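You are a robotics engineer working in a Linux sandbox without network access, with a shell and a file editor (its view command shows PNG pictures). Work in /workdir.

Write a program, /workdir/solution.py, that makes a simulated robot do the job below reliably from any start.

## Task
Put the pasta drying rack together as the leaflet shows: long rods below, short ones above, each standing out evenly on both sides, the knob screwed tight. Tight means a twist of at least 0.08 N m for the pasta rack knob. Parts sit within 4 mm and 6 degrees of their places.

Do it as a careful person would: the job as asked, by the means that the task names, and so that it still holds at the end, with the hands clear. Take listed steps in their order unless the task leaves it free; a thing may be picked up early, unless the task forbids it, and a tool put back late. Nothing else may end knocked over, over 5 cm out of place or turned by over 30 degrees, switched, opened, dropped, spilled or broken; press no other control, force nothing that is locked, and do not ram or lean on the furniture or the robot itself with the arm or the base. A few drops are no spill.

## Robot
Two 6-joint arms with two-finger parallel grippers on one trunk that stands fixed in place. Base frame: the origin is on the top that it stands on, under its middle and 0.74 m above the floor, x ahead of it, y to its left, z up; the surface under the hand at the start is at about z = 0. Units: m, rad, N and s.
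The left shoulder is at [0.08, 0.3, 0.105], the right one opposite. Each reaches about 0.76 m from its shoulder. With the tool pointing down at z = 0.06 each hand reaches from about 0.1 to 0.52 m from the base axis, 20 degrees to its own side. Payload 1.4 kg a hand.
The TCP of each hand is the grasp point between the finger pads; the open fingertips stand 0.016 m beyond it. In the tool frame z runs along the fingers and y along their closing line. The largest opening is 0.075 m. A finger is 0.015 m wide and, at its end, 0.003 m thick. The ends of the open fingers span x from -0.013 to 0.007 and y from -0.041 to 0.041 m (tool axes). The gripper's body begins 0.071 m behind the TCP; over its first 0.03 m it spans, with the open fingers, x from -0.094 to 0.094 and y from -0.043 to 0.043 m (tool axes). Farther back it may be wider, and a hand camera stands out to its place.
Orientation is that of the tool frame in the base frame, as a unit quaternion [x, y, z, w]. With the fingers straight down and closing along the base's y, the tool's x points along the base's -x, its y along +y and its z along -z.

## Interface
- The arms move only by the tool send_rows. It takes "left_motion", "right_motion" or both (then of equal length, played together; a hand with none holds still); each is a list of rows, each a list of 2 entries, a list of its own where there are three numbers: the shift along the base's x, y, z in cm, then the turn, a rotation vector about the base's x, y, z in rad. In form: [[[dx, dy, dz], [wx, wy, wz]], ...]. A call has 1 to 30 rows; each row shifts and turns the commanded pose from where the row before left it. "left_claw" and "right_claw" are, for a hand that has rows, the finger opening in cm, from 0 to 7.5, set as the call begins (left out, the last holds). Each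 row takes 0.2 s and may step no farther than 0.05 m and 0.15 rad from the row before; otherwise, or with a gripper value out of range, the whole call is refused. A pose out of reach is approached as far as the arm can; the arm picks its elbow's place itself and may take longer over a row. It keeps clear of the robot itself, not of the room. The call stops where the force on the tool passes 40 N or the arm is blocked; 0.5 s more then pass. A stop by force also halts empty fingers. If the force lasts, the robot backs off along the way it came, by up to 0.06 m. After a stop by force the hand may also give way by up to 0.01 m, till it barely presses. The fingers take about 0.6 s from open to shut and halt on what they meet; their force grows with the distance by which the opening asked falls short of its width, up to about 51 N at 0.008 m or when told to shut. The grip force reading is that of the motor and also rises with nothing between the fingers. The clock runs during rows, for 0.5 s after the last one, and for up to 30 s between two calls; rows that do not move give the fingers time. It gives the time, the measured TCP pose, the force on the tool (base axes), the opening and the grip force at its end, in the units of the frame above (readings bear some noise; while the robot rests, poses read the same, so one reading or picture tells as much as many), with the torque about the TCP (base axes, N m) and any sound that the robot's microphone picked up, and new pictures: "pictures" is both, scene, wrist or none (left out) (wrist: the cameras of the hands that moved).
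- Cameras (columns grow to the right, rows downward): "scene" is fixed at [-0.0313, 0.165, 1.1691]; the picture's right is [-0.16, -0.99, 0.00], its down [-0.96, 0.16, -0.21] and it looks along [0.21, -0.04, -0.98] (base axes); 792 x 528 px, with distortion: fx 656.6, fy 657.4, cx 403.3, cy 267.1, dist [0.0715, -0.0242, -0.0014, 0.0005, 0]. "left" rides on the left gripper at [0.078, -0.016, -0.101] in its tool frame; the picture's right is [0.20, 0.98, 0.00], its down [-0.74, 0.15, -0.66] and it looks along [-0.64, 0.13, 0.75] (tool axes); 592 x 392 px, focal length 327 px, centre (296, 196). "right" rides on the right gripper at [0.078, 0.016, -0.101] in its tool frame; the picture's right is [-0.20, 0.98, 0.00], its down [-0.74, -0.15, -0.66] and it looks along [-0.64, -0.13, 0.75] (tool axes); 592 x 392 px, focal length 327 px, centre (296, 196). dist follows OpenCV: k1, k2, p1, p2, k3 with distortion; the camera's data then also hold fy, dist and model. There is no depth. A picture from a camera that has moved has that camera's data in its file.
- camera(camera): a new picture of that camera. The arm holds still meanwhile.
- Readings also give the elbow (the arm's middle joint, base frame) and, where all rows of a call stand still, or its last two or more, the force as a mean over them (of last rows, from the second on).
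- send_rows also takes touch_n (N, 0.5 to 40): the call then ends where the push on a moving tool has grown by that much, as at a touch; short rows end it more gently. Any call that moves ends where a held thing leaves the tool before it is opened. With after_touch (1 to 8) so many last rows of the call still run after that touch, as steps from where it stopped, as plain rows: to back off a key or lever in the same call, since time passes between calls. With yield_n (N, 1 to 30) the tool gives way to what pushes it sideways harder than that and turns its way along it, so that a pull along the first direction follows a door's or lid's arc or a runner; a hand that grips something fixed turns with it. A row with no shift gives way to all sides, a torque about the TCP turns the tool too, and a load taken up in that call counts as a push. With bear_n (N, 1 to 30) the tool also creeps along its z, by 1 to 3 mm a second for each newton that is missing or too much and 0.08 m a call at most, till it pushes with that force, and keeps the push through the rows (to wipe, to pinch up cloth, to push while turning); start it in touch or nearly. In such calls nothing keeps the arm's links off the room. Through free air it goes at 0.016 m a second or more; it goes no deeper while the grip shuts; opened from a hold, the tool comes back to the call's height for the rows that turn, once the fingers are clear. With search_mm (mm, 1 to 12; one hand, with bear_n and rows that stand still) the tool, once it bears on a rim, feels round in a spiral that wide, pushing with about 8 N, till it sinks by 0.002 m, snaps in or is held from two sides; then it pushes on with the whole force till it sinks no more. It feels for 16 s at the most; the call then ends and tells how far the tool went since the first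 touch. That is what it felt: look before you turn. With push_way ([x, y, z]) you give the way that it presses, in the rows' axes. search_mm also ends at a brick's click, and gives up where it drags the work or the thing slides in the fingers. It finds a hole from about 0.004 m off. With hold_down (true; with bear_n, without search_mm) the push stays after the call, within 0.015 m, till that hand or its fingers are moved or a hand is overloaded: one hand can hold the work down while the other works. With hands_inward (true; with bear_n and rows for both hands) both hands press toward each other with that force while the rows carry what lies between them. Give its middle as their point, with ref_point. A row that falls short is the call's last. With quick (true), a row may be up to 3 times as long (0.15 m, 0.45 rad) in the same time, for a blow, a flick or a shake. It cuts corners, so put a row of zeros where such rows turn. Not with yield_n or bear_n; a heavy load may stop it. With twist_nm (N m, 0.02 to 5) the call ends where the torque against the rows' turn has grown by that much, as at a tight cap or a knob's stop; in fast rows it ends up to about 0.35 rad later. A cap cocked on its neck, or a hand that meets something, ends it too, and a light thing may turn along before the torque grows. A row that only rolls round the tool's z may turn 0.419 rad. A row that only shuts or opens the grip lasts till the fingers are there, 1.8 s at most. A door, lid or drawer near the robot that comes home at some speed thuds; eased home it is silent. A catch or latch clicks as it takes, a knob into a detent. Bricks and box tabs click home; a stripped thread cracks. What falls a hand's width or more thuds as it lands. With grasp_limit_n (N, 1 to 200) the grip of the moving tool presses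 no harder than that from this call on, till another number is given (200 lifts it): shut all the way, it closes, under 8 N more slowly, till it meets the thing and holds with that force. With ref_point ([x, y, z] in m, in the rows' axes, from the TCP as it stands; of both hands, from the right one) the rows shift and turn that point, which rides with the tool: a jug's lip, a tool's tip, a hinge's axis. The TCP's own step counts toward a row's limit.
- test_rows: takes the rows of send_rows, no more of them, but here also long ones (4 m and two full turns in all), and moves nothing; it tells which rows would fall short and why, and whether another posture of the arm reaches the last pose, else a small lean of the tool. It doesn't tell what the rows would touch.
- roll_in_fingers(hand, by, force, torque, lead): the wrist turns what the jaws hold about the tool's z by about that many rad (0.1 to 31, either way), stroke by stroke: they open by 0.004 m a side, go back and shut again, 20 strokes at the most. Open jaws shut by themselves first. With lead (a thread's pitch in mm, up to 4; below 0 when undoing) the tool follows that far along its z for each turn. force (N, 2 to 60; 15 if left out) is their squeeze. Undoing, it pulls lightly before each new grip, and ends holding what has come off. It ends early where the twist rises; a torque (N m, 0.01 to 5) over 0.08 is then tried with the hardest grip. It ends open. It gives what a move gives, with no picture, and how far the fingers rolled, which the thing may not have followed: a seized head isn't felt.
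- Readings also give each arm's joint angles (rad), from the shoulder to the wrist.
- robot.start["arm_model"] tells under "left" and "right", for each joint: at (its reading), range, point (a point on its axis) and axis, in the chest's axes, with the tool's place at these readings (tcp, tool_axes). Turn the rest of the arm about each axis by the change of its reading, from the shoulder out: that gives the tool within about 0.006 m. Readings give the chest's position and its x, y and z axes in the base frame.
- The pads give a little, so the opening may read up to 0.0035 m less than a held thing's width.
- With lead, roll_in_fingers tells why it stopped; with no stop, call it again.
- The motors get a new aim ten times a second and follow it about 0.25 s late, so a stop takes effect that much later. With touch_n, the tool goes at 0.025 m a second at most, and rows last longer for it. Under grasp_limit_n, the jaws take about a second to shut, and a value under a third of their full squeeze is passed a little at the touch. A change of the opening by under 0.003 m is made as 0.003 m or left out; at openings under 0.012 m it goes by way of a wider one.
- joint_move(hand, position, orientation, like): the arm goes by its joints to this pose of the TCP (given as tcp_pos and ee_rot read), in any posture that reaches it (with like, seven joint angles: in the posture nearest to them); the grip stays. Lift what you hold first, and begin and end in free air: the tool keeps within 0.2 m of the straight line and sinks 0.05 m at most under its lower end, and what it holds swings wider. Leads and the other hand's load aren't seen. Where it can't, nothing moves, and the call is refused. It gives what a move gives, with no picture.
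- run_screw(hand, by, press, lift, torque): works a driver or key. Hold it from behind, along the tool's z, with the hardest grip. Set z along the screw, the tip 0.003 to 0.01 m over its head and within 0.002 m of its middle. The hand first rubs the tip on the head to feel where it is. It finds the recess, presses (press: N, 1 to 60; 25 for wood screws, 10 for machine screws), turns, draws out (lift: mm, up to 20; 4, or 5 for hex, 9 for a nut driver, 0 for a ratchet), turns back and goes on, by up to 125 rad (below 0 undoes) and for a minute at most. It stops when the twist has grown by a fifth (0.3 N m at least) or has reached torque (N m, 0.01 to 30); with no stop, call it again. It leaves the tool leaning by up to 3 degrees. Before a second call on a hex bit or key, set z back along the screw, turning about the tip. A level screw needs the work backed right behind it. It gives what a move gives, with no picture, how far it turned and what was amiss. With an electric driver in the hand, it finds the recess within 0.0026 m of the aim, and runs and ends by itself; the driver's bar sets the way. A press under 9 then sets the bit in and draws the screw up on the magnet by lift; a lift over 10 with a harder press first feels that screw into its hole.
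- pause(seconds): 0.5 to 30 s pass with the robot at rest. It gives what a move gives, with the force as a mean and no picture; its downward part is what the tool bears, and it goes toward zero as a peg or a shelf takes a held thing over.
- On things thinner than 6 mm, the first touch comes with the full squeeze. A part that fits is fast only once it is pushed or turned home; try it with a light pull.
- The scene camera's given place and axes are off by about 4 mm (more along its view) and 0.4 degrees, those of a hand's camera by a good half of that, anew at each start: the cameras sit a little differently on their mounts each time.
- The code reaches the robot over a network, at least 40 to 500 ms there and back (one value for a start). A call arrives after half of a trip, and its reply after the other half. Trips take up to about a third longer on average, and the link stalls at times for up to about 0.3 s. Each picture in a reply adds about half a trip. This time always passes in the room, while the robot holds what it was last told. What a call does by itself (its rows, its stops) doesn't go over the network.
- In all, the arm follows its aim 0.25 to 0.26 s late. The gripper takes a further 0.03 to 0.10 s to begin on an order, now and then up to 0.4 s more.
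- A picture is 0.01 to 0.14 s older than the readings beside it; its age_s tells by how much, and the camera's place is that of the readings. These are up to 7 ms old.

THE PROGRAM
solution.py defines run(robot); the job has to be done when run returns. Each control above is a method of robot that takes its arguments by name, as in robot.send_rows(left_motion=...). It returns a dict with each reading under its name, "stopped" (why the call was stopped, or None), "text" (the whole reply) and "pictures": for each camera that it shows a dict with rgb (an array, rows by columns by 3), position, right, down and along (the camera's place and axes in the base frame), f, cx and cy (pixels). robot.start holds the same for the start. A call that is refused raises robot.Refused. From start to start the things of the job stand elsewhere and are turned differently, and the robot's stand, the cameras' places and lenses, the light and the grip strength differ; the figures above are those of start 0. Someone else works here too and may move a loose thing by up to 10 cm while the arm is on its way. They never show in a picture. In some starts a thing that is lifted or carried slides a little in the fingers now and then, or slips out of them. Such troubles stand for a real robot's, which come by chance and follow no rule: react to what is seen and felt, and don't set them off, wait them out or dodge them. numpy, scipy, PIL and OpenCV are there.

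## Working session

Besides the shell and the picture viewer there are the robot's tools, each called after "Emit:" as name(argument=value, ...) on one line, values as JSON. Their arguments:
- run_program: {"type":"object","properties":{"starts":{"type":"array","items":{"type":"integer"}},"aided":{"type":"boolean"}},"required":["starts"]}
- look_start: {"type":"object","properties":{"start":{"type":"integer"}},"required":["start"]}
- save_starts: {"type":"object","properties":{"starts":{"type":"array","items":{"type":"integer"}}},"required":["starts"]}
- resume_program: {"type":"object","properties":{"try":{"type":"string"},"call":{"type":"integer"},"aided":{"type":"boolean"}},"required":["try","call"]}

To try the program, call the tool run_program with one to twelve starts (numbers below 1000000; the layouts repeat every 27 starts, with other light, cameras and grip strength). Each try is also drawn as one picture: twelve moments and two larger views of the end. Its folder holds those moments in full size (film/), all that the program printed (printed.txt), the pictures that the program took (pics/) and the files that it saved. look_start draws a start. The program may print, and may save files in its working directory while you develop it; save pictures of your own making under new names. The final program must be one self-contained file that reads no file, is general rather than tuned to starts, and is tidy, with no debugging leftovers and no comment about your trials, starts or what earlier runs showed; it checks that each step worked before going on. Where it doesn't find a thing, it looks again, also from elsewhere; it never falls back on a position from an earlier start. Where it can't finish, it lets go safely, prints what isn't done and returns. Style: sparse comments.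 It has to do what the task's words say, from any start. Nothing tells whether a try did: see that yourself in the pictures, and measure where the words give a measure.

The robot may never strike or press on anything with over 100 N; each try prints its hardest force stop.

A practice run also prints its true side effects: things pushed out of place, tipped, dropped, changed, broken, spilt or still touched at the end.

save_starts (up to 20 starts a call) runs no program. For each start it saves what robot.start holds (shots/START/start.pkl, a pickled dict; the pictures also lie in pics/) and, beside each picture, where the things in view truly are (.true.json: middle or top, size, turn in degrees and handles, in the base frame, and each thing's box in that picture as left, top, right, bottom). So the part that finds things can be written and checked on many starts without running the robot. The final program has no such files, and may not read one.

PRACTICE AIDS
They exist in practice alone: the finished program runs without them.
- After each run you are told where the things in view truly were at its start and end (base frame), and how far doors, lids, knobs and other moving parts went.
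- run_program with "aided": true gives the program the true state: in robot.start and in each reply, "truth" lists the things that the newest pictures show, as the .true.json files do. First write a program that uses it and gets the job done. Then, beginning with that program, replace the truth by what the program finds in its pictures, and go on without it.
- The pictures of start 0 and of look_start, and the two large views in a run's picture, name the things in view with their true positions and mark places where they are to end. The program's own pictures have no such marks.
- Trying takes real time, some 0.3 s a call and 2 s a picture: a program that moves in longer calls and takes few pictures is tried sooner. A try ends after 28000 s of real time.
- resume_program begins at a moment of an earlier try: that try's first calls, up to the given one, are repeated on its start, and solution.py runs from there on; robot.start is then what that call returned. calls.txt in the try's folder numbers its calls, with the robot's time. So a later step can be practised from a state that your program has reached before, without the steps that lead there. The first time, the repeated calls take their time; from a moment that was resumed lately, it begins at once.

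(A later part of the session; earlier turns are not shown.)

```bash
cd /workdir && wc -l dev/src/*.py && cat dev/src/a_geometry.py dev/src/b_shapes.py
```

```text
  178 dev/src/a_geometry.py
  253 dev/src/b_shapes.py
  173 dev/src/c_belief.py
  267 dev/src/d_vision.py
  115 dev/src/e_arm.py
  232 dev/src/f_cell.py
  157 dev/src/g_survey.py
  206 dev/src/h_hands.py
  272 dev/src/i_job.py
 1853 total
"""Assembles the pasta drying rack: post into the foot, seven rods from the bottom up, knob on top.

The arms' readings are some degrees off, so the program keeps one Gaussian belief over the arms' errors and the
parts' poses and refines it by fitting the parts' outlines to the edges in every picture.
"""
import itertools
from collections import namedtuple
from functools import cache

import cv2
import numpy as np
from scipy.linalg import block_diag
from scipy.spatial.transform import Rotation

MM = 1e-3
DEG = np.pi / 180
EX, EY, EZ = np.eye(3)
X, Y, Z = range(3)
norm = np.linalg.norm


class Setback(Exception):
    """A step did not work out; it may be tried again."""


# ---------------------------------------------------------------- geometry (poses are 4 x 4, or stacks of them)

def spin(vector):
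    return Rotation.from_rotvec(vector).as_matrix() if np.ndim(vector) > 1 else cv2.Rodrigues(np.array(vector, float))[0]


def spin_of(T):
    return Rotation.from_matrix(T[..., :3, :3]).as_rotvec()


def frame(R, p=np.zeros(3)):
    T = np.zeros(np.broadcast_shapes(R.shape[:-2], np.shape(p)[:-1]) + (4, 4))
    T[..., :3, :3], T[..., :3, 3], T[..., 3, 3] = R, p, 1
    return T


def shift(p):
    return frame(np.eye(3), p)


def slide(axis, distance):
    return shift(np.multiply.outer(distance, np.eye(3)[axis]))


def turn(axis, angle):
    T = shift(np.zeros(np.shape(angle) + (3,)))
    i, j = (axis + 1) % 3, (axis + 2) % 3
    T[..., i, i] = T[..., j, j] = np.cos(angle)
    T[..., j, i], T[..., i, j] = np.sin(angle), -np.sin(angle)
    return T


def about(point, T):
    return shift(point) @ T @ shift(-point)


def inverse(T):
    R = T[..., :3, :3].swapaxes(-1, -2)
    return frame(R, -(R @ T[..., :3, 3:])[..., 0])


def carry(T, points):
    return np.asarray(points) @ T[..., :3, :3].swapaxes(-1, -2) + (T[..., None, :3, 3] if np.ndim(points) > 1 else T[..., :3, 3])


def unit(v):
    return v / (norm(v, axis=-1, keepdims=True) + 1e-12)


def wrap(angle, period=2 * np.pi):
    return (angle + period / 2) % period - period / 2


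def ramp(x, zero, one):
    return np.clip((x - zero) / (one - zero), 0, 1)


def bearing(v):
    return np.arctan2(v[..., 1], v[..., 0])


def swing(a, b):
    """The shortest rotation vector that takes direction a to b."""
    axis = np.cross(a, b)
    return unit(axis) * np.arctan2(norm(axis, axis=-1), np.sum(a * b, -1))[..., None]


def gap(A, B):
    trace = np.sum(A[..., :3, :3] * B[..., :3, :3], (-1, -2))
    return norm((B - A)[..., :3, 3], axis=-1), np.arccos(np.clip((trace - 1) / 2, -1, 1))


def line(A, B):
    far, wide = gap(A, B)
    t = np.linspace(0, 1, int(far / 0.005 + wide / 0.03) + 2)[:, None]
    return frame(spin(spin_of(B @ inverse(A)) * t) @ A[:3, :3], A[:3, 3] + (B - A)[:3, 3] * t)


# ---------------------------------------------------------------- kinematics

SIDES = {'left': 1, 'right': -1}
UPPER_ARM, FOREARM, FOREARM_BEND, WRIST_LINK = 0.264, np.hypot(0.06, 0.245), np.arctan2(0.06, 0.245), 0.074
JOINT_AXES = [Z, Y, Y, Y, X, Z]
LINKS = shift([(0.02, 0, 0), (0, 0, UPPER_ARM), (-0.06, 0, 0.245), (0, 0, WRIST_LINK), (0, 0, 0), (0.044, 0, 0.1663)])
JOINT_LOW = np.array([-2.5, -1.5359, 0.035, -1.5359, -1.5359, -2.059])
JOINT_HIGH = np.array([2.5, 2.059, 3.054, 1.5359, 1.5359, 2.059])
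LINK_WEIGHT = np.array([0, 14, 10, 4.5, 4, 6])


def shoulder(side):
    return np.array([0.06, 0.3 * side, 0.105])


def chain(side, q):
    """The poses of the six links and of the tool."""
    poses, T = [], shift(shoulder(side))
    for i, axis in enumerate(JOINT_AXES):
        poses.append(T @ turn(axis, q[..., i]))
        T = poses[-1] @ LINKS[i]
    return np.array(poses + [T])


def joints_for(side, T):
    w = carry(T, -LINKS[5, :3, 3]) - shoulder(side)
    M = turn(Z, -bearing(w)) @ T
    pitch = np.arctan2(M[..., 0, 2], M[..., 2, 2]) % (2 * np.pi)
    out, up = norm(w[..., :2], axis=-1) - 0.02 - WRIST_LINK * np.sin(pitch), w[..., 2] - WRIST_LINK * np.cos(pitch)
    bend = np.arccos(np.clip((out ** 2 + up ** 2 - UPPER_ARM ** 2 - FOREARM ** 2) / (2 * UPPER_ARM * FOREARM), -1, 1))
    lift = np.arctan2(out, up) - np.arctan2(FOREARM * np.sin(bend), UPPER_ARM + FOREARM * np.cos(bend))
    elbow = bend + FOREARM_BEND
    return np.stack([bearing(w), lift, elbow, pitch - lift - elbow, -np.arcsin(np.clip(M[..., 1, 2], -1, 1)),
                     np.arctan2(M[..., 1, 0], M[..., 1, 1])], -1)


def joint_room(q):
    """How far the posture is from the joints' ends and from a stretched arm or a folded wrist."""
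    low = np.maximum(JOINT_LOW, [-1.7, -1.3, FOREARM_BEND + 0.2, -2, -1.42, -3])
    high = np.minimum(JOINT_HIGH, [1.7, 2, 2.85, 2, 1.42, 3])
    return np.minimum(q - low, high - q).min(-1)


def screws(side, q):
    """The tool's world twist for each joint, as columns."""
    links = chain(side, q)[:6]
    axes = links[range(6), :3, JOINT_AXES]
    return np.vstack([np.cross(links[:, :3, 3], axes).T, axes.T])


def weight_torques(side, q):
    links = chain(side, q)
    points, axes = links[:6, :3, 3], links[range(6), :3, JOINT_AXES]
    centres = (points + np.vstack([points[1:], carry(links[5], [0.02, 0, 0.16])])) / 2
    moment = np.cumsum((LINK_WEIGHT[:, None] * centres)[::-1], 0)[::-1]
    lever = moment - np.cumsum(LINK_WEIGHT[::-1])[::-1, None] * points
    return axes[:, 1] * lever[:, 0] - axes[:, 0] * lever[:, 1]


def read_joints(name, reply):
    """The joint angles in a reply, sharpened by its reading of the tool's pose."""
    side = SIDES[name]
    q = (reply[name + '_joint angles'] - np.pi / 2 * np.eye(7)[5])[[0, 1, 3, 4, 5, 6]] * [-side, 1, 1, 1, -side, -side]
    T = chain(side, q)[6]
    off = inverse(T) @ frame(Rotation.from_quat(reply[name + '_ee_rot']).as_matrix(), reply[name + '_tcp_pos'])
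    trust = np.array([8, 8, 8, 0.8, 0.8, 0.8])
    J = trust[:, None] * np.linalg.solve(twists(T), screws(side, q))
    return q + np.linalg.solve(J.T @ J + np.eye(6), J.T @ (trust * np.r_[off[:3, 3], spin_of(off)]))


def camera_mount(side):
    along, right = unit(np.array([-0.6431, 0.1332 * side, 0.7542])), unit(np.array([0.1332 * side, 0.6431, 0]))
    return frame(np.array([right, np.cross(along, right), along]).T, (0.078, -0.0161 * side, -0.1008))


# ---------------------------------------------------------------- the parts' shapes, each about its own z

FOOT_RADIUS, FOOT_HEIGHT = 0.085, 0.03
SOCKET = (0.012, 0.008)
POST_FLAT, POST_LENGTH, TENON_LENGTH, STUD_LENGTH = 0.017, 0.2368, 0.02, 0.0124
THREAD_DEPTH = 0.008  # the knob slides so far down the stud before it has to be turned
HOLE_RADIUS = 0.0062
HOLES = [slide(Z, 0.0558 + 0.027 * i) @ turn(Z, 45 * i * DEG) @ turn(Y, np.pi / 2) for i in range(7)]
ROD_RADIUS, LONG, SHORT = 0.006, 0.30, 0.22
REST_HEIGHT, REST_PITCH = 0.018, 0.046
KNOB_RADIUS, KNOB_WAIST = 0.016, 0.017
KNOB_HEAD = [(0.012, 0.005), (0.016, 0.01), (0.016, 0.024), (0.0115, 0.031)]
KNOB_NECK = [(0.013, 0), (0.012, 0.005)]
ALL_ROUND = turn(Z, np.arange(0, 360, 15) * DEG)
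OUTLINE, HOLE_RIM, CREASE = range(3)


def ring(radius, z, n=48, phase=0.0):
    a = phase + np.arange(n) * 2 * np.pi / n
    return np.c_[radius * np.cos(a), radius * np.sin(a), np.full(n, z)]


def lathe(profile, n=48, phase=0.0):
    return np.vstack([ring(r, z, n, phase) for r, z in profile])


def on_axis(*heights):
    return np.outer(heights, EZ)


def rectangle(a, b, z):
    return np.array([[a, b, z], [-a, b, z], [-a, -b, z], [a, -b, z]])


def lattice(*values):
    return np.array(list(itertools.product(*values)), float)


def loop(corners, kind):
    return corners, np.roll(corners, -1, 0), kind


def weighted(*groups):
    return np.vstack([np.c_[points, np.full(len(points), w / len(points))] for points, w in groups])


def box_distance(points, low, high):
    return norm(points - np.clip(points, low, high), axis=-1)


class Shape:
    """What a part looks like and how it can be held.

    solids: corners of its convex pieces. probes: places that show (+) or don't show (-) its colour.
    restings, yaws: how it can lie on the table. symmetries: turns that change nothing.
    holds: poses of a hand on it. jaws: that hand's opening as it comes and as it holds.
    """

    restings, yaws, symmetries = [np.eye(4)], [0], turn(Z, np.array([0, np.pi]))

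    def __init__(self, colour, solids, probes, width=0.0, weight=0.0):
        self.colour, self.solids, self.probes, self.width, self.weight = colour, solids, probes, width, weight
        self.jaws = width + 0.026, 0
        self.drums = [(norm(s[:, :2], axis=1).max(), s[:, 2].min(), s[:, 2].max()) for s in solids]
        self.middle = solids[0].mean(0)
        self.balls = np.array([[0, 0, z, r] for r, low, high in self.drums
                               for z in np.linspace(low + 0.6 * r, high - 0.6 * r, int((high - low) / 0.018) + 1)])

    def marks(self, eye):
        """Edges on the first solid's faces, as seen from eye."""
        return []

    def distance(self, points):
        flat = np.stack([norm(points[..., :2], axis=-1), points[..., 2]], -1)
        return np.min([box_distance(flat, (0, low), (r, high)) for r, low, high in self.drums], 0)

    def lying(self, height):
        return slide(Z, height) @ turn(Y, np.pi / 2) @ shift(-self.middle)

    def set_holds(self, places, leans, depths, cost, rolls=(0,)):
        """Holds across the axis: at places along it (mm), leaning (degrees), with the axis so far beyond the TCP (mm)."""
        place, lean, depth, roll, flip = (lattice(places, leans, depths, rolls, (0, 180)) * [MM, DEG, MM, DEG, DEG]).T
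        holds = slide(Z, place) @ turn(Z, roll) @ turn(Y, np.pi / 2 + lean) @ turn(Z, flip) @ slide(Z, -depth)
        fits = (self.distance(carry(holds, HAND_BALLS[:, :3])) - HAND_BALLS[:, 3]).min(1) > 0.004
        self.holds, self.costs = holds[fits], (cost(place, lean) + 40 * (depth - depth.min()))[fits]


class Foot(Shape):
    def __init__(self):
        body = lathe([(FOOT_RADIUS, 0), (FOOT_RADIUS, FOOT_HEIGHT - 0.005), (FOOT_RADIUS - 0.005, FOOT_HEIGHT)], 96)
        probes = weighted((lathe([(r, FOOT_HEIGHT) for r in (0.04, 0.062, 0.072, 0.079)], 12), 1),
                          (lathe([(r, 0.018) for r in (0.091, 0.1)], 12), -0.7))
        super().__init__('wood', [body], probes)
        lean = np.array([-15, 0, 15]) * DEG
        self.holds = slide(Z, FOOT_HEIGHT) @ turn(Y, np.pi - lean) @ shift([0.003, 0, -0.006])  # fingertips in the socket
        self.costs, self.jaws = abs(lean), (0, 0.007)

    def marks(self, eye):
        return [loop(rectangle(*SOCKET, FOOT_HEIGHT), HOLE_RIM)]


class Post(Shape):
    def __init__(self):
        corner = POST_FLAT / np.cos(np.pi / 8)
        body = lathe([(corner, 0), (corner, POST_LENGTH)], 8, np.pi / 8)
        tenon = np.vstack([rectangle(*SOCKET, 0), rectangle(*SOCKET, -TENON_LENGTH)])
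        along = np.linspace(0, POST_LENGTH - 0.005, 10)
        probes = weighted((lathe([(0.011, z) for z in along], 4), 1), (lathe([(0.032, z) for z in along], 8), -0.7),
                          (on_axis(-TENON_LENGTH - 0.01, POST_LENGTH + 0.012), -0.15))
        super().__init__('wood', [body, tenon], probes, 2 * POST_FLAT, 1.4)
        self.restings, self.yaws = self.lying(POST_FLAT) @ turn(Z, np.arange(4) * np.pi / 4), np.arange(0, 360, 6) * DEG
        self.set_holds((115, 145, 175, 200, 220), (0, 12, 28, 42), [3], rolls=(0, 45, 90, 135),
                       cost=lambda place, lean: 3 * (place - 0.115) + 0.1 * lean)

    def lookalikes(self, T):
        return [T @ about(self.middle, turn(X, end) @ turn(Z, roll * np.pi / 4)) for end in (0, np.pi) for roll in range(4)]

    def marks(self, eye):
        def faces(i):
            return eye[0] * np.cos(i * np.pi / 4) + eye[1] * np.sin(i * np.pi / 4) - POST_FLAT

        edges = []
        for (i, hole), side in itertools.product(enumerate(HOLES), (1, -1)):
            if faces(i + 2 - 2 * side) > 0.3 * norm(eye - hole[:3, 3]):
                edges.append(loop(carry(hole, ring(HOLE_RADIUS, side * POST_FLAT, 24)), HOLE_RIM))
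        for i in range(8):
            if min(faces(i), faces(i + 1)) > 0.3 * norm(eye[:2]):
                edges.append((self.solids[0][[i]], self.solids[0][[i + 8]], CREASE))
        return edges


class Rod(Shape):
    def __init__(self, length):
        self.half = h = length / 2
        body = lathe([(0.0035, -h), (ROD_RADIUS, 0.004 - h), (ROD_RADIUS, h - 0.004), (0.0035, h)], 24)
        along = np.linspace(0.004 - h, h - 0.004, 16)
        probes = weighted((on_axis(*along), 1), (lathe([(0.015, z) for z in along[::3]], 4), -0.6),
                          (on_axis(*(s * (h + d) for s in (1, -1) for d in (0.005, 0.015, 0.03))), -0.5))
        super().__init__('rod', [body], probes, 2 * ROD_RADIUS, 0.8 * length)
        self.restings, self.yaws = [self.lying(ROD_RADIUS)], np.arange(0, 180, 3) * DEG
        self.symmetries = np.concatenate([ALL_ROUND, ALL_ROUND @ turn(X, np.pi)])
        self.set_holds(-np.linspace(48, h / MM - 16, 5), (-42, -28, -14, 0, 14, 28, 42), (3, 11),
                       cost=lambda place, lean: 0.5 * abs(place) + 0.2 * abs(lean))

    def lookalikes(self, T):
        return [T]


class Knob(Shape):
    def __init__(self):
        rays = unit(np.delete(lattice(*[(-1, 0, 1)] * 3), 13, 0))
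        probes = weighted((0.012 * rays + KNOB_WAIST * EZ, 1.1), (0.027 * rays + KNOB_WAIST * EZ, -0.8))
        super().__init__('red', [lathe(KNOB_HEAD, 32), lathe(KNOB_NECK, 32)], probes, 2 * KNOB_RADIUS, 0.2)
        self.restings, self.symmetries = [np.eye(4), self.lying(KNOB_RADIUS)], ALL_ROUND
        self.set_holds([KNOB_WAIST / MM], (5, 15, 25, 35, 45, 52, 60, 75, 90), [1], cost=lambda place, lean: 0 * lean)

    def lookalikes(self, T):
        turns = [np.eye(4), turn(X, np.pi), *ALL_ROUND[::2] @ turn(Y, np.pi / 2)]
        return [shift(carry(T, self.middle)) @ R @ shift(-self.middle) for R in turns]


class Leaflet:
    """A board that leans back along x from its lower edge."""

    colour, drums, middle = 'paper', [], np.zeros(3)
    restings, yaws = [np.eye(4)], np.arange(-44, 45, 4) * DEG
    board = turn(Y, 35 * DEG)
    solids = [carry(board, lattice([0], [-0.21, 0.21], [0, 0.325]))]
    across = np.linspace(-0.2, 0.2, 11)
    probes = weighted((carry(board, lattice([0], across, [0.012, 0.03, 0.07, 0.12, 0.2, 0.3])), 0.7),
                      (carry(board, lattice([0], [-0.2, 0.2], [0.015, 0.04, 0.07, 0.1])), 0.3),
                      (carry(board, lattice([0], [-0.25, -0.222, 0.222, 0.25], [0.015, 0.04, 0.07])), -0.3),
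                      (lattice([-0.01, -0.03, -0.06], across, [0]), -0.7))

    def distance(self, points):
        return box_distance(carry(inverse(self.board), points), (0, -0.21, 0), (0.2, 0.21, 0.325))


class Rest:
    """The bars that a row of rods lies on. It is found by those rods; they point along x, the second over the origin."""

    colour, drums, middle = 'rod', [], np.zeros(3)
    restings, yaws = [np.eye(4)], np.arange(0, 180, 3) * DEG

    def __init__(self, length, count):
        rod, self.span, self.sides = Rod(length), 0.3 * length, np.array([-1.5, count - 1.5]) * REST_PITCH
        self.seats = slide(Y, (np.arange(count) - 1) * REST_PITCH) @ rod.lying(REST_HEIGHT)
        self.probes = np.vstack(place_balls(self.seats, rod.probes)) / [1, 1, 1, count]
        self.solids = [lattice([-self.span - 0.01, self.span + 0.01], self.sides, [0, REST_HEIGHT])]

    def distance(self, points):
        folded = np.where([True, False, False], abs(points), points)
        return box_distance(folded, (self.span - 0.008, self.sides[0], 0), (self.span + 0.008, self.sides[1], REST_HEIGHT))


def hits_drum(eye, points, drum, margin):
    """Whether the sight lines from eye to the points pass through a cylinder about z."""
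    radius, low, high = drum
    d = points - eye
    a, b = np.sum(d[..., :2] ** 2, -1) + 1e-12, np.sum((d * eye)[..., :2], -1)
    square = b * b - a * (np.sum(eye[..., :2] ** 2, -1) - (radius + margin) ** 2)
    root = np.sqrt(np.maximum(square, 0))
    ends = [(z - eye[..., 2]) / (d[..., 2] + 1e-12) for z in (low - margin, high + margin)]
    enter, leave = np.maximum((-b - root) / a, np.minimum(*ends)), np.minimum((-b + root) / a, np.maximum(*ends))
    return (square > 0) & (np.maximum(enter, 0) < np.minimum(leave, 1))


# ---------------------------------------------------------------- the robot's shape

FINGER = np.array([[8, 0, 17], [-8.3, 0.1, 10.8], [6.4, 2.7, 15.1], [4.2, 0.3, -4.3], [8.6, 7.3, -13.7],
                   [2.7, 3.1, -52.6], [-70.6, 2.9, -63.1], [7.7, 27.6, -59.3], [-14, 24, -78], [-16, 0, -74.4]]) * MM
SLIDER = lattice([-14], [-37, 22], [-55, -80]) * MM
RAIL = lattice([-14], [-46, 46], [-59, -80]) * MM
OPEN = 0.075

# Balls (x, y, z, radius) that wrap a finger, the hand and, by their number in the chain, the links.
FINGER_BALLS = np.array([[3, 2, 11, 5], [-5, 2, 8, 5], [-4, 3, -4, 9], [-1, 6, -21, 10], [-21, 4, -22, 10],
                         [-4, 11, -44, 14], [-28, 7, -42, 12], [-48, 4, -49, 9]]) * MM
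HAND_BALLS = np.vstack([lattice([-12, -44, -76], [-28, 28], [-77], [21]),
                        [[84, 0, -108, 28], [45, 0, -112, 16], [12, 0, -115, 14]]]) * MM
LINK_BALLS = [(5, np.array([[0, 0, 48, 34], [0, 0, 0, 37]]) * MM),
              (3, np.array([[-62, 0, 74, 42], [0, 0, 0, 46]]) * MM),
              (2, np.array([[-60, 0, z, 38] for z in (195, 145, 95, 45)]) * MM),
              (1, np.array([[0, 0, 264, 55], [0, 0, 200, 43], [0, 0, 140, 43], [0, 0, 75, 43], [0, 0, 0, 56]]) * MM),
              (0, np.array([[0, 0, -65, 54]]) * MM)]
FINGER_END, HAND_END, WRIST_END, FOREARM_END, ARM_END = 16, 25, 29, 33, 39
NO_BALLS = np.zeros((0, 4))
MAST = np.array([[-0.1 * z, 0, z, 0.035 + 0.02 * (z == 0)] for z in np.arange(0, 0.8, 0.04)])


def gripper_solids(opening):
    finger = FINGER + EY * opening / 2
    return [piece * [1, s, 1] for piece in (finger[:7], finger[4:]) for s in (1, -1)] + [SLIDER + EY * opening / 2, RAIL]


def place_balls(T, balls):
    centres = carry(T, balls[..., :3])
    return np.concatenate([centres, np.broadcast_to(balls[..., 3:], centres[..., :1].shape)], -1)


def ball_gaps(a, b):
    """For each ball of a, the gap to the nearest of b."""
    p, q = a[..., :3], b[..., :3].swapaxes(-1, -2)
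    apart = np.sum(p * p, -1, keepdims=True) + np.sum(q * q, -2, keepdims=True) - 2 * p @ q
    return (np.sqrt(abs(apart)) - b[..., None, :, 3]).min(-1, initial=1.0) - a[..., 3]


def arm_balls(links, opening):
    finger = FINGER_BALLS + [0, opening / 2, 0, 0]
    hand = np.vstack([finger, finger * [1, -1, 1, 1], HAND_BALLS])
    return np.concatenate([place_balls(links[i], balls) for i, balls in [(6, hand)] + LINK_BALLS], -2)
```

```bash
cd /workdir && cat dev/src/c_belief.py dev/src/d_vision.py
```

```text
# ---------------------------------------------------------------- belief

def spread(move, rotate):
    """Covariance of a pose from standard deviations in mm and degrees."""
    return np.diag(np.r_[np.ones(3) * move * MM, np.ones(3) * rotate * DEG] ** 2)


def nudge(x):
    return frame(spin(x[..., 3:]), x[..., :3])


def twists(T):
    """World twists for small shifts and turns of T in its own axes."""
    R = T[:3, :3]
    return np.block([[R, np.cross(T[:3, 3], R.T).T], [np.zeros((3, 3)), R]])


def level_doubt(T, shape, move, rotate):
    """A spread in the world's axes about the shape's middle, expressed in the axes of its pose T."""
    B = twists(inverse(T) @ shift(carry(T, shape.middle)))
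    return B @ spread(np.array(move), np.array(rotate)) @ B.T


class Belief:
    def __init__(self):
        self.x, self.P = np.zeros(0), np.zeros((0, 0))

    @property
    def state(self):
        return self.x.copy(), self.P.copy()

    @state.setter
    def state(self, state):
        self.x, self.P = (part.copy() for part in state)

    def add(self, covariance, mean=0.0):
        n = len(self.x)
        self.x, self.P = np.r_[self.x, np.ones(len(covariance)) * mean], block_diag(self.P, covariance)
        return slice(n, len(self.x))

    def mix(self, slot, A, covariance):
        self.x[slot] = A @ self.x[slot]
        self.P[slot] = A @ self.P[slot]
        self.P[:, slot] = self.P[:, slot] @ A.T
        self.P[slot, slot] += covariance


class Thing:
    """A pose that rides on a parent: an arm, another thing or (None) the table."""

    def __init__(self, belief, name, shape=None):
        self.belief, self.name, self.shape = belief, name, shape
        self.slot = belief.add(spread(0, 0))
        self.parent = self.local = None

    @property
    def known(self):
        return self.local is not None

    @property
    def pose(self):
        T = self.local @ nudge(self.belief.x[self.slot])
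        return self.parent.pose @ T if self.parent else T

    def jacobian(self):
        J = self.parent.jacobian() if self.parent else np.zeros((6, len(self.belief.x)))
        J[:, self.slot] = twists(self.pose)
        return J

    def put(self, T, doubt, parent=None):
        """Sets the world pose, with a doubt in the thing's own axes."""
        self.parent, self.local = parent, inverse(parent.pose) @ T if parent else T
        self.belief.mix(self.slot, np.zeros((6, 6)), doubt)

    def attach(self, parent, doubt):
        """Lets the thing ride on another parent from where it is."""
        T, P = self.pose, self.belief.P
        A = np.linalg.solve(twists(T), self.jacobian() - (parent.jacobian() if parent else 0))
        self.parent, self.local, self.belief.x[self.slot] = parent, inverse(parent.pose) @ T if parent else T, 0
        P[self.slot] = A @ P
        P[:, self.slot] = P @ A.T
        P[self.slot, self.slot] += doubt

    def loosen(self, doubt):
        self.belief.P[self.slot, self.slot] += doubt

    def displace(self, change):
        """Changes the pose in the thing's own axes."""
        self.local = self.local @ nudge(self.belief.x[self.slot]) @ change
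        self.belief.x[self.slot] = 0
        self.belief.mix(self.slot, twists(inverse(change)), spread(0, 0))

    def seen_from(self, other):
        return inverse(other.pose) @ self.pose

    def doubt_from(self, other, point=np.zeros(3)):
        """Standard deviations, along its own axes, of a point of the thing relative to another thing."""
        J = np.linalg.solve(twists(self.pose @ shift(point)), self.jacobian() - other.jacobian())[:3]
        return np.sqrt(np.diag(J @ self.belief.P @ J.T))


class Linkage:
    """An arm's true posture: its reading plus, for each joint, an offset, sag, backlash and what is left as play.

    The arm's base is a little off too, in such a way that the offsets do not shift the hand where it starts.
    """

    ERROR_MEAN = np.array([[0, -0.15, 0.3, 0, 0, 0], [0, 0.06, 0, 0.28, 0, 0.1], [0, 0.1, 0, 0.07, 0.15, 0.45],
                           [-0.11, 0, 0, 0, 0, 0]]) * DEG
    ERROR_DOUBT = np.array([[0.4, 0.6, 0.5, 3, 1.6, 2.2], [0, 0.03, 0.03, 0.12, 0.15, 0.2], [0, 0.08, 0, 0.06, 0.06, 0.12],
                            [0.05, 0.02, 0.02, 0.03, 0.04, 0.05]]) * DEG
    PLAY = np.array([0.07, 0.05, 0.04, 0.08, 0.09, 0.18]) * DEG

    def __init__(self, belief, name, q):
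        self.belief, self.name, self.side = belief, name, SIDES[name]
        self.read, self.trail, self.opening = q, np.zeros(6), OPEN
        self.terms = self.error_terms(q, self.trail)
        self.pivot = chain(self.side, q)[6][:3, 3]
        mix = np.eye(30)
        mix[24:27, :6] = -(twists(shift(-self.pivot)) @ screws(self.side, q))[:3]
        doubt = block_diag(np.diag(self.ERROR_DOUBT.ravel() ** 2), spread(1.6, [0.4, 0.55, 0.1]))
        mean = np.r_[self.ERROR_MEAN.ravel(), -1.8 * MM, 0, 0, -0.2 * DEG * self.side, -0.95 * DEG, 0]
        first = belief.add(mix @ doubt @ mix.T, mix @ mean).start
        self.errors, self.footing = slice(first, first + 24), slice(first + 24, first + 30)
        self.play = belief.add(np.diag(self.PLAY ** 2))
        self.camera = Thing(belief, name)
        self.camera.put(self.pose @ camera_mount(self.side), spread(2.3, 0.25), self)

    def error_terms(self, q, trail):
        torque = weight_torques(self.side, q)
        return np.array([np.ones(6), torque, np.tanh(torque / 0.05), trail])

    def take_reading(self, q):
        keep = np.exp(-abs(q - self.read) / 0.02)
        self.belief.mix(self.play, np.diag(keep), np.diag((1 - keep ** 2) * self.PLAY ** 2))
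        self.read, self.trail = q, np.clip(self.trail + (q - self.read) / 0.003, -1, 1)
        self.terms = self.error_terms(q, self.trail)

    def error(self, terms):
        return np.sum(terms * self.belief.x[self.errors].reshape(-1, 6), 0)

    @property
    def base(self):
        return about(self.pivot, nudge(self.belief.x[self.footing]))

    @property
    def joints(self):
        return self.read + self.error(self.terms) + self.belief.x[self.play]

    @property
    def pose(self):
        return self.links(self.joints)[6]

    def links(self, q):
        return self.base @ chain(self.side, q)

    def posture(self, T):
        return joints_for(self.side, inverse(self.base) @ T)

    def reading_for(self, q):
        """What the joints will read when they truly stand at q."""
        near = np.exp(-abs(q - self.joints) / 0.05)
        terms = self.error_terms(q - self.error(self.terms), self.trail * near)
        return q - self.error(terms) - self.belief.x[self.play] * near

    def jacobian(self):
        J = np.zeros((6, len(self.belief.x)))
        J[:, self.play] = twists(self.base) @ screws(self.side, self.joints)
        J[:, self.errors] = np.hstack([J[:, self.play] * t for t in self.terms])
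        J[:, self.footing] = twists(self.base @ shift(self.pivot))
        return J


# ---------------------------------------------------------------- vision

def likeness(rgb, colour):
    r, g, b = np.moveaxis(np.log(rgb + 6), -1, 0)
    if colour == 'wood':
        return ramp(r - b, 0.25, 0.45) * ramp(g - b - 0.8 * (r - g), -0.03, 0.1) * ramp(r - g, 0.02, 0.12)
    if colour == 'rod':
        return ramp(r - g, 0.1, 0.22) * ramp(g - b - 1.1 * (r - g), 0.06, -0.04) * ramp(r - g, 0.9, 0.7)
    if colour == 'red':
        return ramp(r - g - 0.7 * (g - b), 0.35, 0.55)
    return ramp(g, 4.0, 4.6) * ramp(b - r, 0.22, 0.1)


def sample(image, uv):
    flat = uv.reshape(-1, 2).astype(np.float32)
    grid = np.pad(flat, ((0, -len(flat) % 1024 + 1024), (0, 0))).reshape(-1, 1024, 2)
    values = cv2.remap(image, grid, None, cv2.INTER_LINEAR)
    return values.reshape(-1, *image.shape[2:])[:len(flat)].reshape(*uv.shape[:-1], *image.shape[2:])


def camera_pose(picture):
    axes = np.array([picture['right'], picture['down'], picture['along']]).T
    return frame(Rotation.from_matrix(axes).as_matrix(), picture['position'])


def pixels(camera, points, f, centre):
    ahead = carry(inverse(camera), points)
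    return ahead[..., :2] / np.maximum(ahead[..., 2:], 1e-3) * f + centre, ahead[..., 2]


def silhouette(shape, outlines):
    mask = np.zeros(shape, np.uint8)
    for uv in outlines:
        cv2.fillConvexPoly(mask, cv2.convexHull(uv.clip(-9000, 9000).round().astype(np.int32)), 1)
    return mask


class View:
    """A picture, white-balanced, with the places masked where the robot is in the way."""

    def __init__(self, picture, camera, arms):
        self.camera, self.f = camera, float(picture['f'])
        self.centre = np.array([picture['cx'], picture['cy']]) - 0.5
        self.pose = camera.pose
        rgb = np.asarray(picture['rgb'], np.float32)
        self.free = np.ones(rgb.shape[:2], np.float32)
        if picture.get('dist') is not None:
            lens = np.array([[self.f, 0, self.centre[0]], [0, self.f, self.centre[1]], [0, 0, 1]])
            given = lens + np.diag([0, picture.get('fy', self.f) - self.f, 0])
            rgb, self.free = (cv2.undistort(a, given, np.array(picture['dist'], float), None, lens) for a in (rgb, self.free))
        for ball in np.vstack([MAST] + [arm.balls()[WRIST_END if arm is camera.parent else FINGER_END:] for arm in arms]):
            uv, depth = self.project(ball[:3])
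            if depth > 0.03 and abs(uv).max() < 2000:
                cv2.circle(self.free, tuple(int(c) for c in uv), int(self.f * ball[3] / depth), 0, -1)
        if camera.parent:
            cast = np.median(rgb[self.hand(camera.parent, 0)] + 3, 0)
        else:
            uv = self.project(np.mgrid[0.05:0.6:0.02, -0.5:0.5:0.02, 0:1].reshape(3, -1).T)[0]
            cast = np.median(sample(rgb, uv)[sample(self.free, uv) > 0.9], 0) / [0.78, 1, 1.17]
        self.rgb = (rgb * np.clip(cast[1] / cast, 0.7, 1.4)).astype(np.float32)
        r, g, b = cv2.split(cv2.GaussianBlur(self.rgb, (0, 0), 1.5) + 10)
        for arm in arms:
            near = self.hand(arm, 0.003 if arm is camera.parent else 0.01)
            self.free[(r < 1.2 * b) & (self.hand(arm, 0) | near & (b < 1.15 * r) & (g < 120))] = 0
        self.free = cv2.erode(self.free, np.ones((7, 7), np.uint8), borderValue=0)
        self.likeness, self.maps, self.open = {}, {}, self.free

    def project(self, points):
        return pixels(self.pose, points, self.f, self.centre)

    def cover(self, solids):
        return silhouette(self.free.shape, [uv for uv, depth in map(self.project, solids) if depth.min() > 0.01])

    def hand(self, arm, margin):
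        halo = margin * np.vstack([np.eye(3), -np.eye(3)])
        return self.cover(carry(arm.pose, np.vstack(solid[:, None] + halo)) for solid in gripper_solids(arm.opening)) > 0

    def blank(self, things):
        """Leaves the things' pixels out of the colour maps."""
        taken = self.cover(carry(thing.pose, solid) for thing in things for solid in thing.shape.solids)
        self.maps, self.open = {}, self.free * (1 - cv2.dilate(taken, np.ones((5, 5), np.uint8)))

    def map(self, colour):
        """For each pixel, how like the colour it is and whether it counts."""
        if colour not in self.likeness:
            self.likeness[colour] = cv2.GaussianBlur(likeness(cv2.GaussianBlur(self.rgb, (0, 0), 0.8), colour), (0, 0), 0.8)
        if colour not in self.maps:
            self.maps[colour] = np.dstack([self.likeness[colour] * self.open, self.open]).astype(np.float32)
        return self.maps[colour]


def rate(views, shape, poses):
    """How well the shape's colour shows at each of the poses (about 0 to 1)."""
    points = carry(poses, shape.probes[:, :3])
    total = 0
    for view in views:
        uv, depth = view.project(points)
        total = total + sample(view.map(shape.colour), uv) * ((depth > 0.03) * view.f / 500 / (abs(depth) + 0.2))[..., None]
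    return (total[..., 0] + 0.003) / (total[..., 1] + 0.01) @ shape.probes[:, 3]


def contour(view, thing, others):
    """Visible points on the thing's edges: place in its own frame, pixel, outward direction and kind."""
    T = thing.pose
    M = inverse(view.pose) @ T
    eye = inverse(M)[:3, 3]
    curves, outlines = [(*edge, -1) for edge in thing.shape.marks(eye)], []
    body = thing.shape.solids[0]
    facing = spin(swing(EZ, unit(unit(body[[body[:, 2].argmin(), body[:, 2].argmax()]] - eye).sum(0)) + 1e-6))

    def flatten(points):
        rays = (points - eye) @ facing
        return (1000 * rays[:, :2] / np.maximum(rays[:, 2:], 1e-3)).astype(np.float32)

    for i, solid in enumerate(thing.shape.solids):
        corners = solid[cv2.convexHull(flatten(solid), returnPoints=False)[:, 0]]
        curves.append((*loop(corners, OUTLINE), i))
        outlines.append(flatten(corners))
    rows = []
    for a, b, kind, solid in curves:
        length = np.r_[0, np.cumsum(norm(b - a, axis=1))]
        n = int(np.clip(length[-1] * view.f / norm((a + b).mean(0) / 2 - eye) / (4, 3, 9)[kind], 6, 160))
        at = np.interp((np.arange(n) + 0.5) / n * length[-1], length, np.arange(len(length)))
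        k = at.astype(int)
        places = a[k] + (b - a)[k] * (at - k)[:, None]
        N = np.cross(places - eye, (b - a)[k])
        if kind != CREASE:
            N *= np.sign(np.sum(N * (places - a.mean(0)), 1))[:, None] * (1 if kind == OUTLINE else -1)
        rows.append(np.c_[places, unit((N @ M[:3, :3].T)[:, :2]), np.full(n, kind), np.full(n, solid)])
    rows = np.vstack(rows)
    world = carry(T, rows[:, :3])
    uv, depth = view.project(world)
    shown = (depth > 0.03) & (sample(view.free, uv) > 0.99)
    for i, outline in enumerate(outlines):
        foreign = np.flatnonzero(shown & (rows[:, 5] == OUTLINE) & (rows[:, 6] != i))
        shown[foreign] = [cv2.pointPolygonTest(outline, p.tolist(), True) < -3 for p in flatten(rows[foreign, :3])]
    for other in others:
        back = inverse(other.pose)
        for drum in other.shape.drums * (other is not thing):
            shown &= ~hits_drum(carry(back, view.pose[:3, 3]), carry(back, world), drum, 1.5 * MM)
    return rows[shown, :3], uv[shown], rows[shown, 3:5], rows[shown, 5].astype(int)


def find_edges(view, colour, uv, normal, kind, reach):
    """The best edge across each contour point: its distance in pixels and whether there is one."""
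    t = np.arange(-reach - 3.5, reach + 3.6, 0.5)
    across = uv[:, None] + normal[:, None] * t[:, None]
    tangent = normal[:, None, ::-1] * [1, -1] * np.where(kind == CREASE, 2.0, 0.6)[:, None, None]
    profile = sum(sample(view.rgb, across + tangent * s) for s in (-2, -1, 0, 1, 2)) / 5

    def at(step):
        return profile[:, 6 + step:len(t) - 6 + step]

    inside, outside = at(-5), at(5)
    change = (at(1) + at(2) - at(-1) - at(-2)) / 2
    strength = norm(change, axis=2)
    own, beyond = (np.maximum(likeness(c, colour), 0.4 * ramp((c[..., 0] + 6) / (c[..., 2] + 6), 1.0, 1.2)) for c in (inside, outside))
    darker = ramp(outside[..., 0] / (inside[..., 0] + 1), 0.9, 0.7) * (change[..., 0] < 0)
    merit = own * np.choose(kind[:, None], [1 - 0.75 * beyond, darker, beyond * (abs(t[6:-6]) < 2.6)])
    merit *= np.sqrt(strength) * np.exp(-0.7 * (t[6:-6] / reach) ** 2) * (sample(view.free, across[:, 6:-6]) > 0.99)
    left, middle, right = strength[:, :-2], strength[:, 1:-1], strength[:, 2:]
    merit = merit[:, 1:-1] * (middle >= left) * (middle > right) * (middle > np.where(kind == CREASE, 5, 7)[:, None])
    best = np.arange(len(uv)), merit.argmax(1)
    fine = 0.25 * (left[best] - right[best]) / np.minimum(left[best] - 2 * middle[best] + right[best], -1e-6)
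    return t[7:-7][best[1]] + np.clip(fine, -0.3, 0.3), merit[best] > 0.3


class Match:
    """The edges that a view shows near a thing's contour."""

    def __init__(self, view, thing, others, reach):
        self.view, self.thing = view, thing
        self.points, uv, self.normal, self.kind = contour(view, thing, others)
        self.offset, self.found = find_edges(view, thing.shape.colour, uv, self.normal, self.kind, reach)
        self.found &= (self.kind != CREASE) | (reach <= 3)
        self.edge = uv + self.normal * self.offset[:, None]
        # Outlines and holes may look a little too wide, and the whole thing a little too large.
        spokes = uv - uv.sum(0) / max(len(uv), 1)
        larger = np.sum(spokes * self.normal, 1) / norm(spokes, axis=1).max(initial=1)
        size = np.hypot(0.3, 0.2 * MM * view.f / norm(carry(thing.pose, self.points) - view.pose[:3, 3], axis=1))
        self.flaws = np.c_[self.kind == OUTLINE, self.kind == HOLE_RIM, larger] * size[:, None]

    def misfit(self):
        """Pixels from each edge to the contour, and their slopes over the belief."""
        world = carry(self.thing.pose, self.points)
        uv, depth = self.view.project(world)
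        slope = np.c_[self.normal * self.view.f, -np.sum(self.normal * (uv - self.view.centre), 1)] / depth[:, None]
        slope = slope @ self.view.pose[:3, :3].T
        J = np.c_[slope, np.cross(world, slope)] @ (self.thing.jacobian() - self.view.camera.jacobian())
        return np.sum(self.normal * (uv - self.edge), 1), J

    def share(self, *kinds):
        """The share of the contour that lies on edges."""
        chosen = np.isin(self.kind, kinds or (OUTLINE, HOLE_RIM))
        return np.sum(chosen & self.found & (abs(self.offset) < 1.2)) / max(chosen.sum(), 14)


def polish(views, shape, T, doubt, rounds=5, count=300):
    """A random search for the nudge of T, within the doubt, that rates best; gives it and its score."""
    dice = np.random.default_rng(0)
    mean, scatter, stiffness = np.zeros(6), doubt * 1.5, np.linalg.pinv(doubt)
    for _ in range(rounds):
        steps = np.vstack([mean, dice.multivariate_normal(mean, scatter, count, check_valid='ignore')])
        scores = rate(views, shape, T @ nudge(steps))
        best = np.argsort(0.004 * np.sum(steps @ stiffness * steps, 1) - scores)[:count // 15]
        mean, scatter = steps[best[0]], np.cov(steps[best].T) + 0.03 * scatter
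    return mean, scores[best[0]]


def line_up(view, thing):
    """Moves the belief's mean so that the thing roughly covers its colour in the view."""
    belief, T = thing.belief, thing.pose
    J = np.linalg.solve(twists(T), thing.jacobian() - view.camera.jacobian())
    doubt = J @ belief.P @ J.T
    if np.sqrt(np.trace(doubt[:3, :3]) + 0.01 * np.trace(doubt[3:5, 3:5])) > 0.015 * gap(T, view.pose)[0]:
        step = polish([view], thing.shape, T, doubt)[0]
        belief.x += belief.P @ J.T @ np.linalg.solve(doubt + spread(0.3, 0.1), step)
        view.pose = view.camera.pose


def fit(view, things, others, rough):
    """An iterated Kalman update that lays the things' contours on the view's edges; gives matches and surprise."""
    belief = view.camera.belief
    prior, n = belief.x.copy(), len(belief.x)
    P = block_diag(belief.P, np.eye(3 * len(things)))
    view.pose = view.camera.pose
    for thing in things * rough:
        line_up(view, thing)
    for span in (12, 8, 5, 3, 2):
        matches = [Match(view, thing, others, span) for thing in things]
        for scale in (0.8, 0.4, 0.25):
            H, pull = np.zeros_like(P), np.zeros(len(P))
            for i, match in enumerate(matches):
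                r, J = match.misfit()
                w = match.found / (1 + (r / (scale * span + 0.2)) ** 2) ** 2 * np.where(match.kind == HOLE_RIM, 0.6, 1)
                w /= (0.2 * span) ** 2 * (1 + w.sum() / 60)
                wide = np.c_[J, np.kron(np.eye(len(things))[i], match.flaws)]
                H += wide.T * w @ wide
                pull += wide.T * w @ (J @ (belief.x - prior) - r)
            posterior = np.linalg.solve(np.eye(len(P)) + P @ H, P)
            step = posterior @ pull
            belief.x = prior + step[:n]
            view.pose = view.camera.pose
    belief.P = (posterior + posterior.T)[:n, :n] / 2
    for match in matches:
        match.offset = -match.misfit()[0]
    return matches, step @ (pull - H @ step)


def scan_table(views, shape, places):
    """The best-rated pose of a shape that rests at one of the places, and its score."""
    resting = shape.restings[0]
    centre = carry(resting, shape.probes[shape.probes[:, 3] > 0, :3]).mean(0)
    seen = sum(sample(view.map(shape.colour), view.project(places + centre)[0]) for view in views)
    places = places[seen[:, 0] > 0.3 * seen[:, 1] + 0.05]
    if not len(places):
        return None, 0
    places = np.random.default_rng(0).permutation(places)[:900]
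    scores = np.array([rate(views, shape, shift(places) @ turn(Z, yaw) @ resting) for yaw in shape.yaws])
    found = []
    for j in np.argsort(-scores.max(0))[:4]:
        T = shift(places[j]) @ turn(Z, shape.yaws[scores[:, j].argmax()]) @ resting
        step, score = polish(views, shape, T, level_doubt(T, shape, [9, 9, 0], [0, 0, 3 * (len(shape.yaws) > 1)]))
        found.append((T @ nudge(step), score))
    return max(found, key=lambda find: find[1])
```

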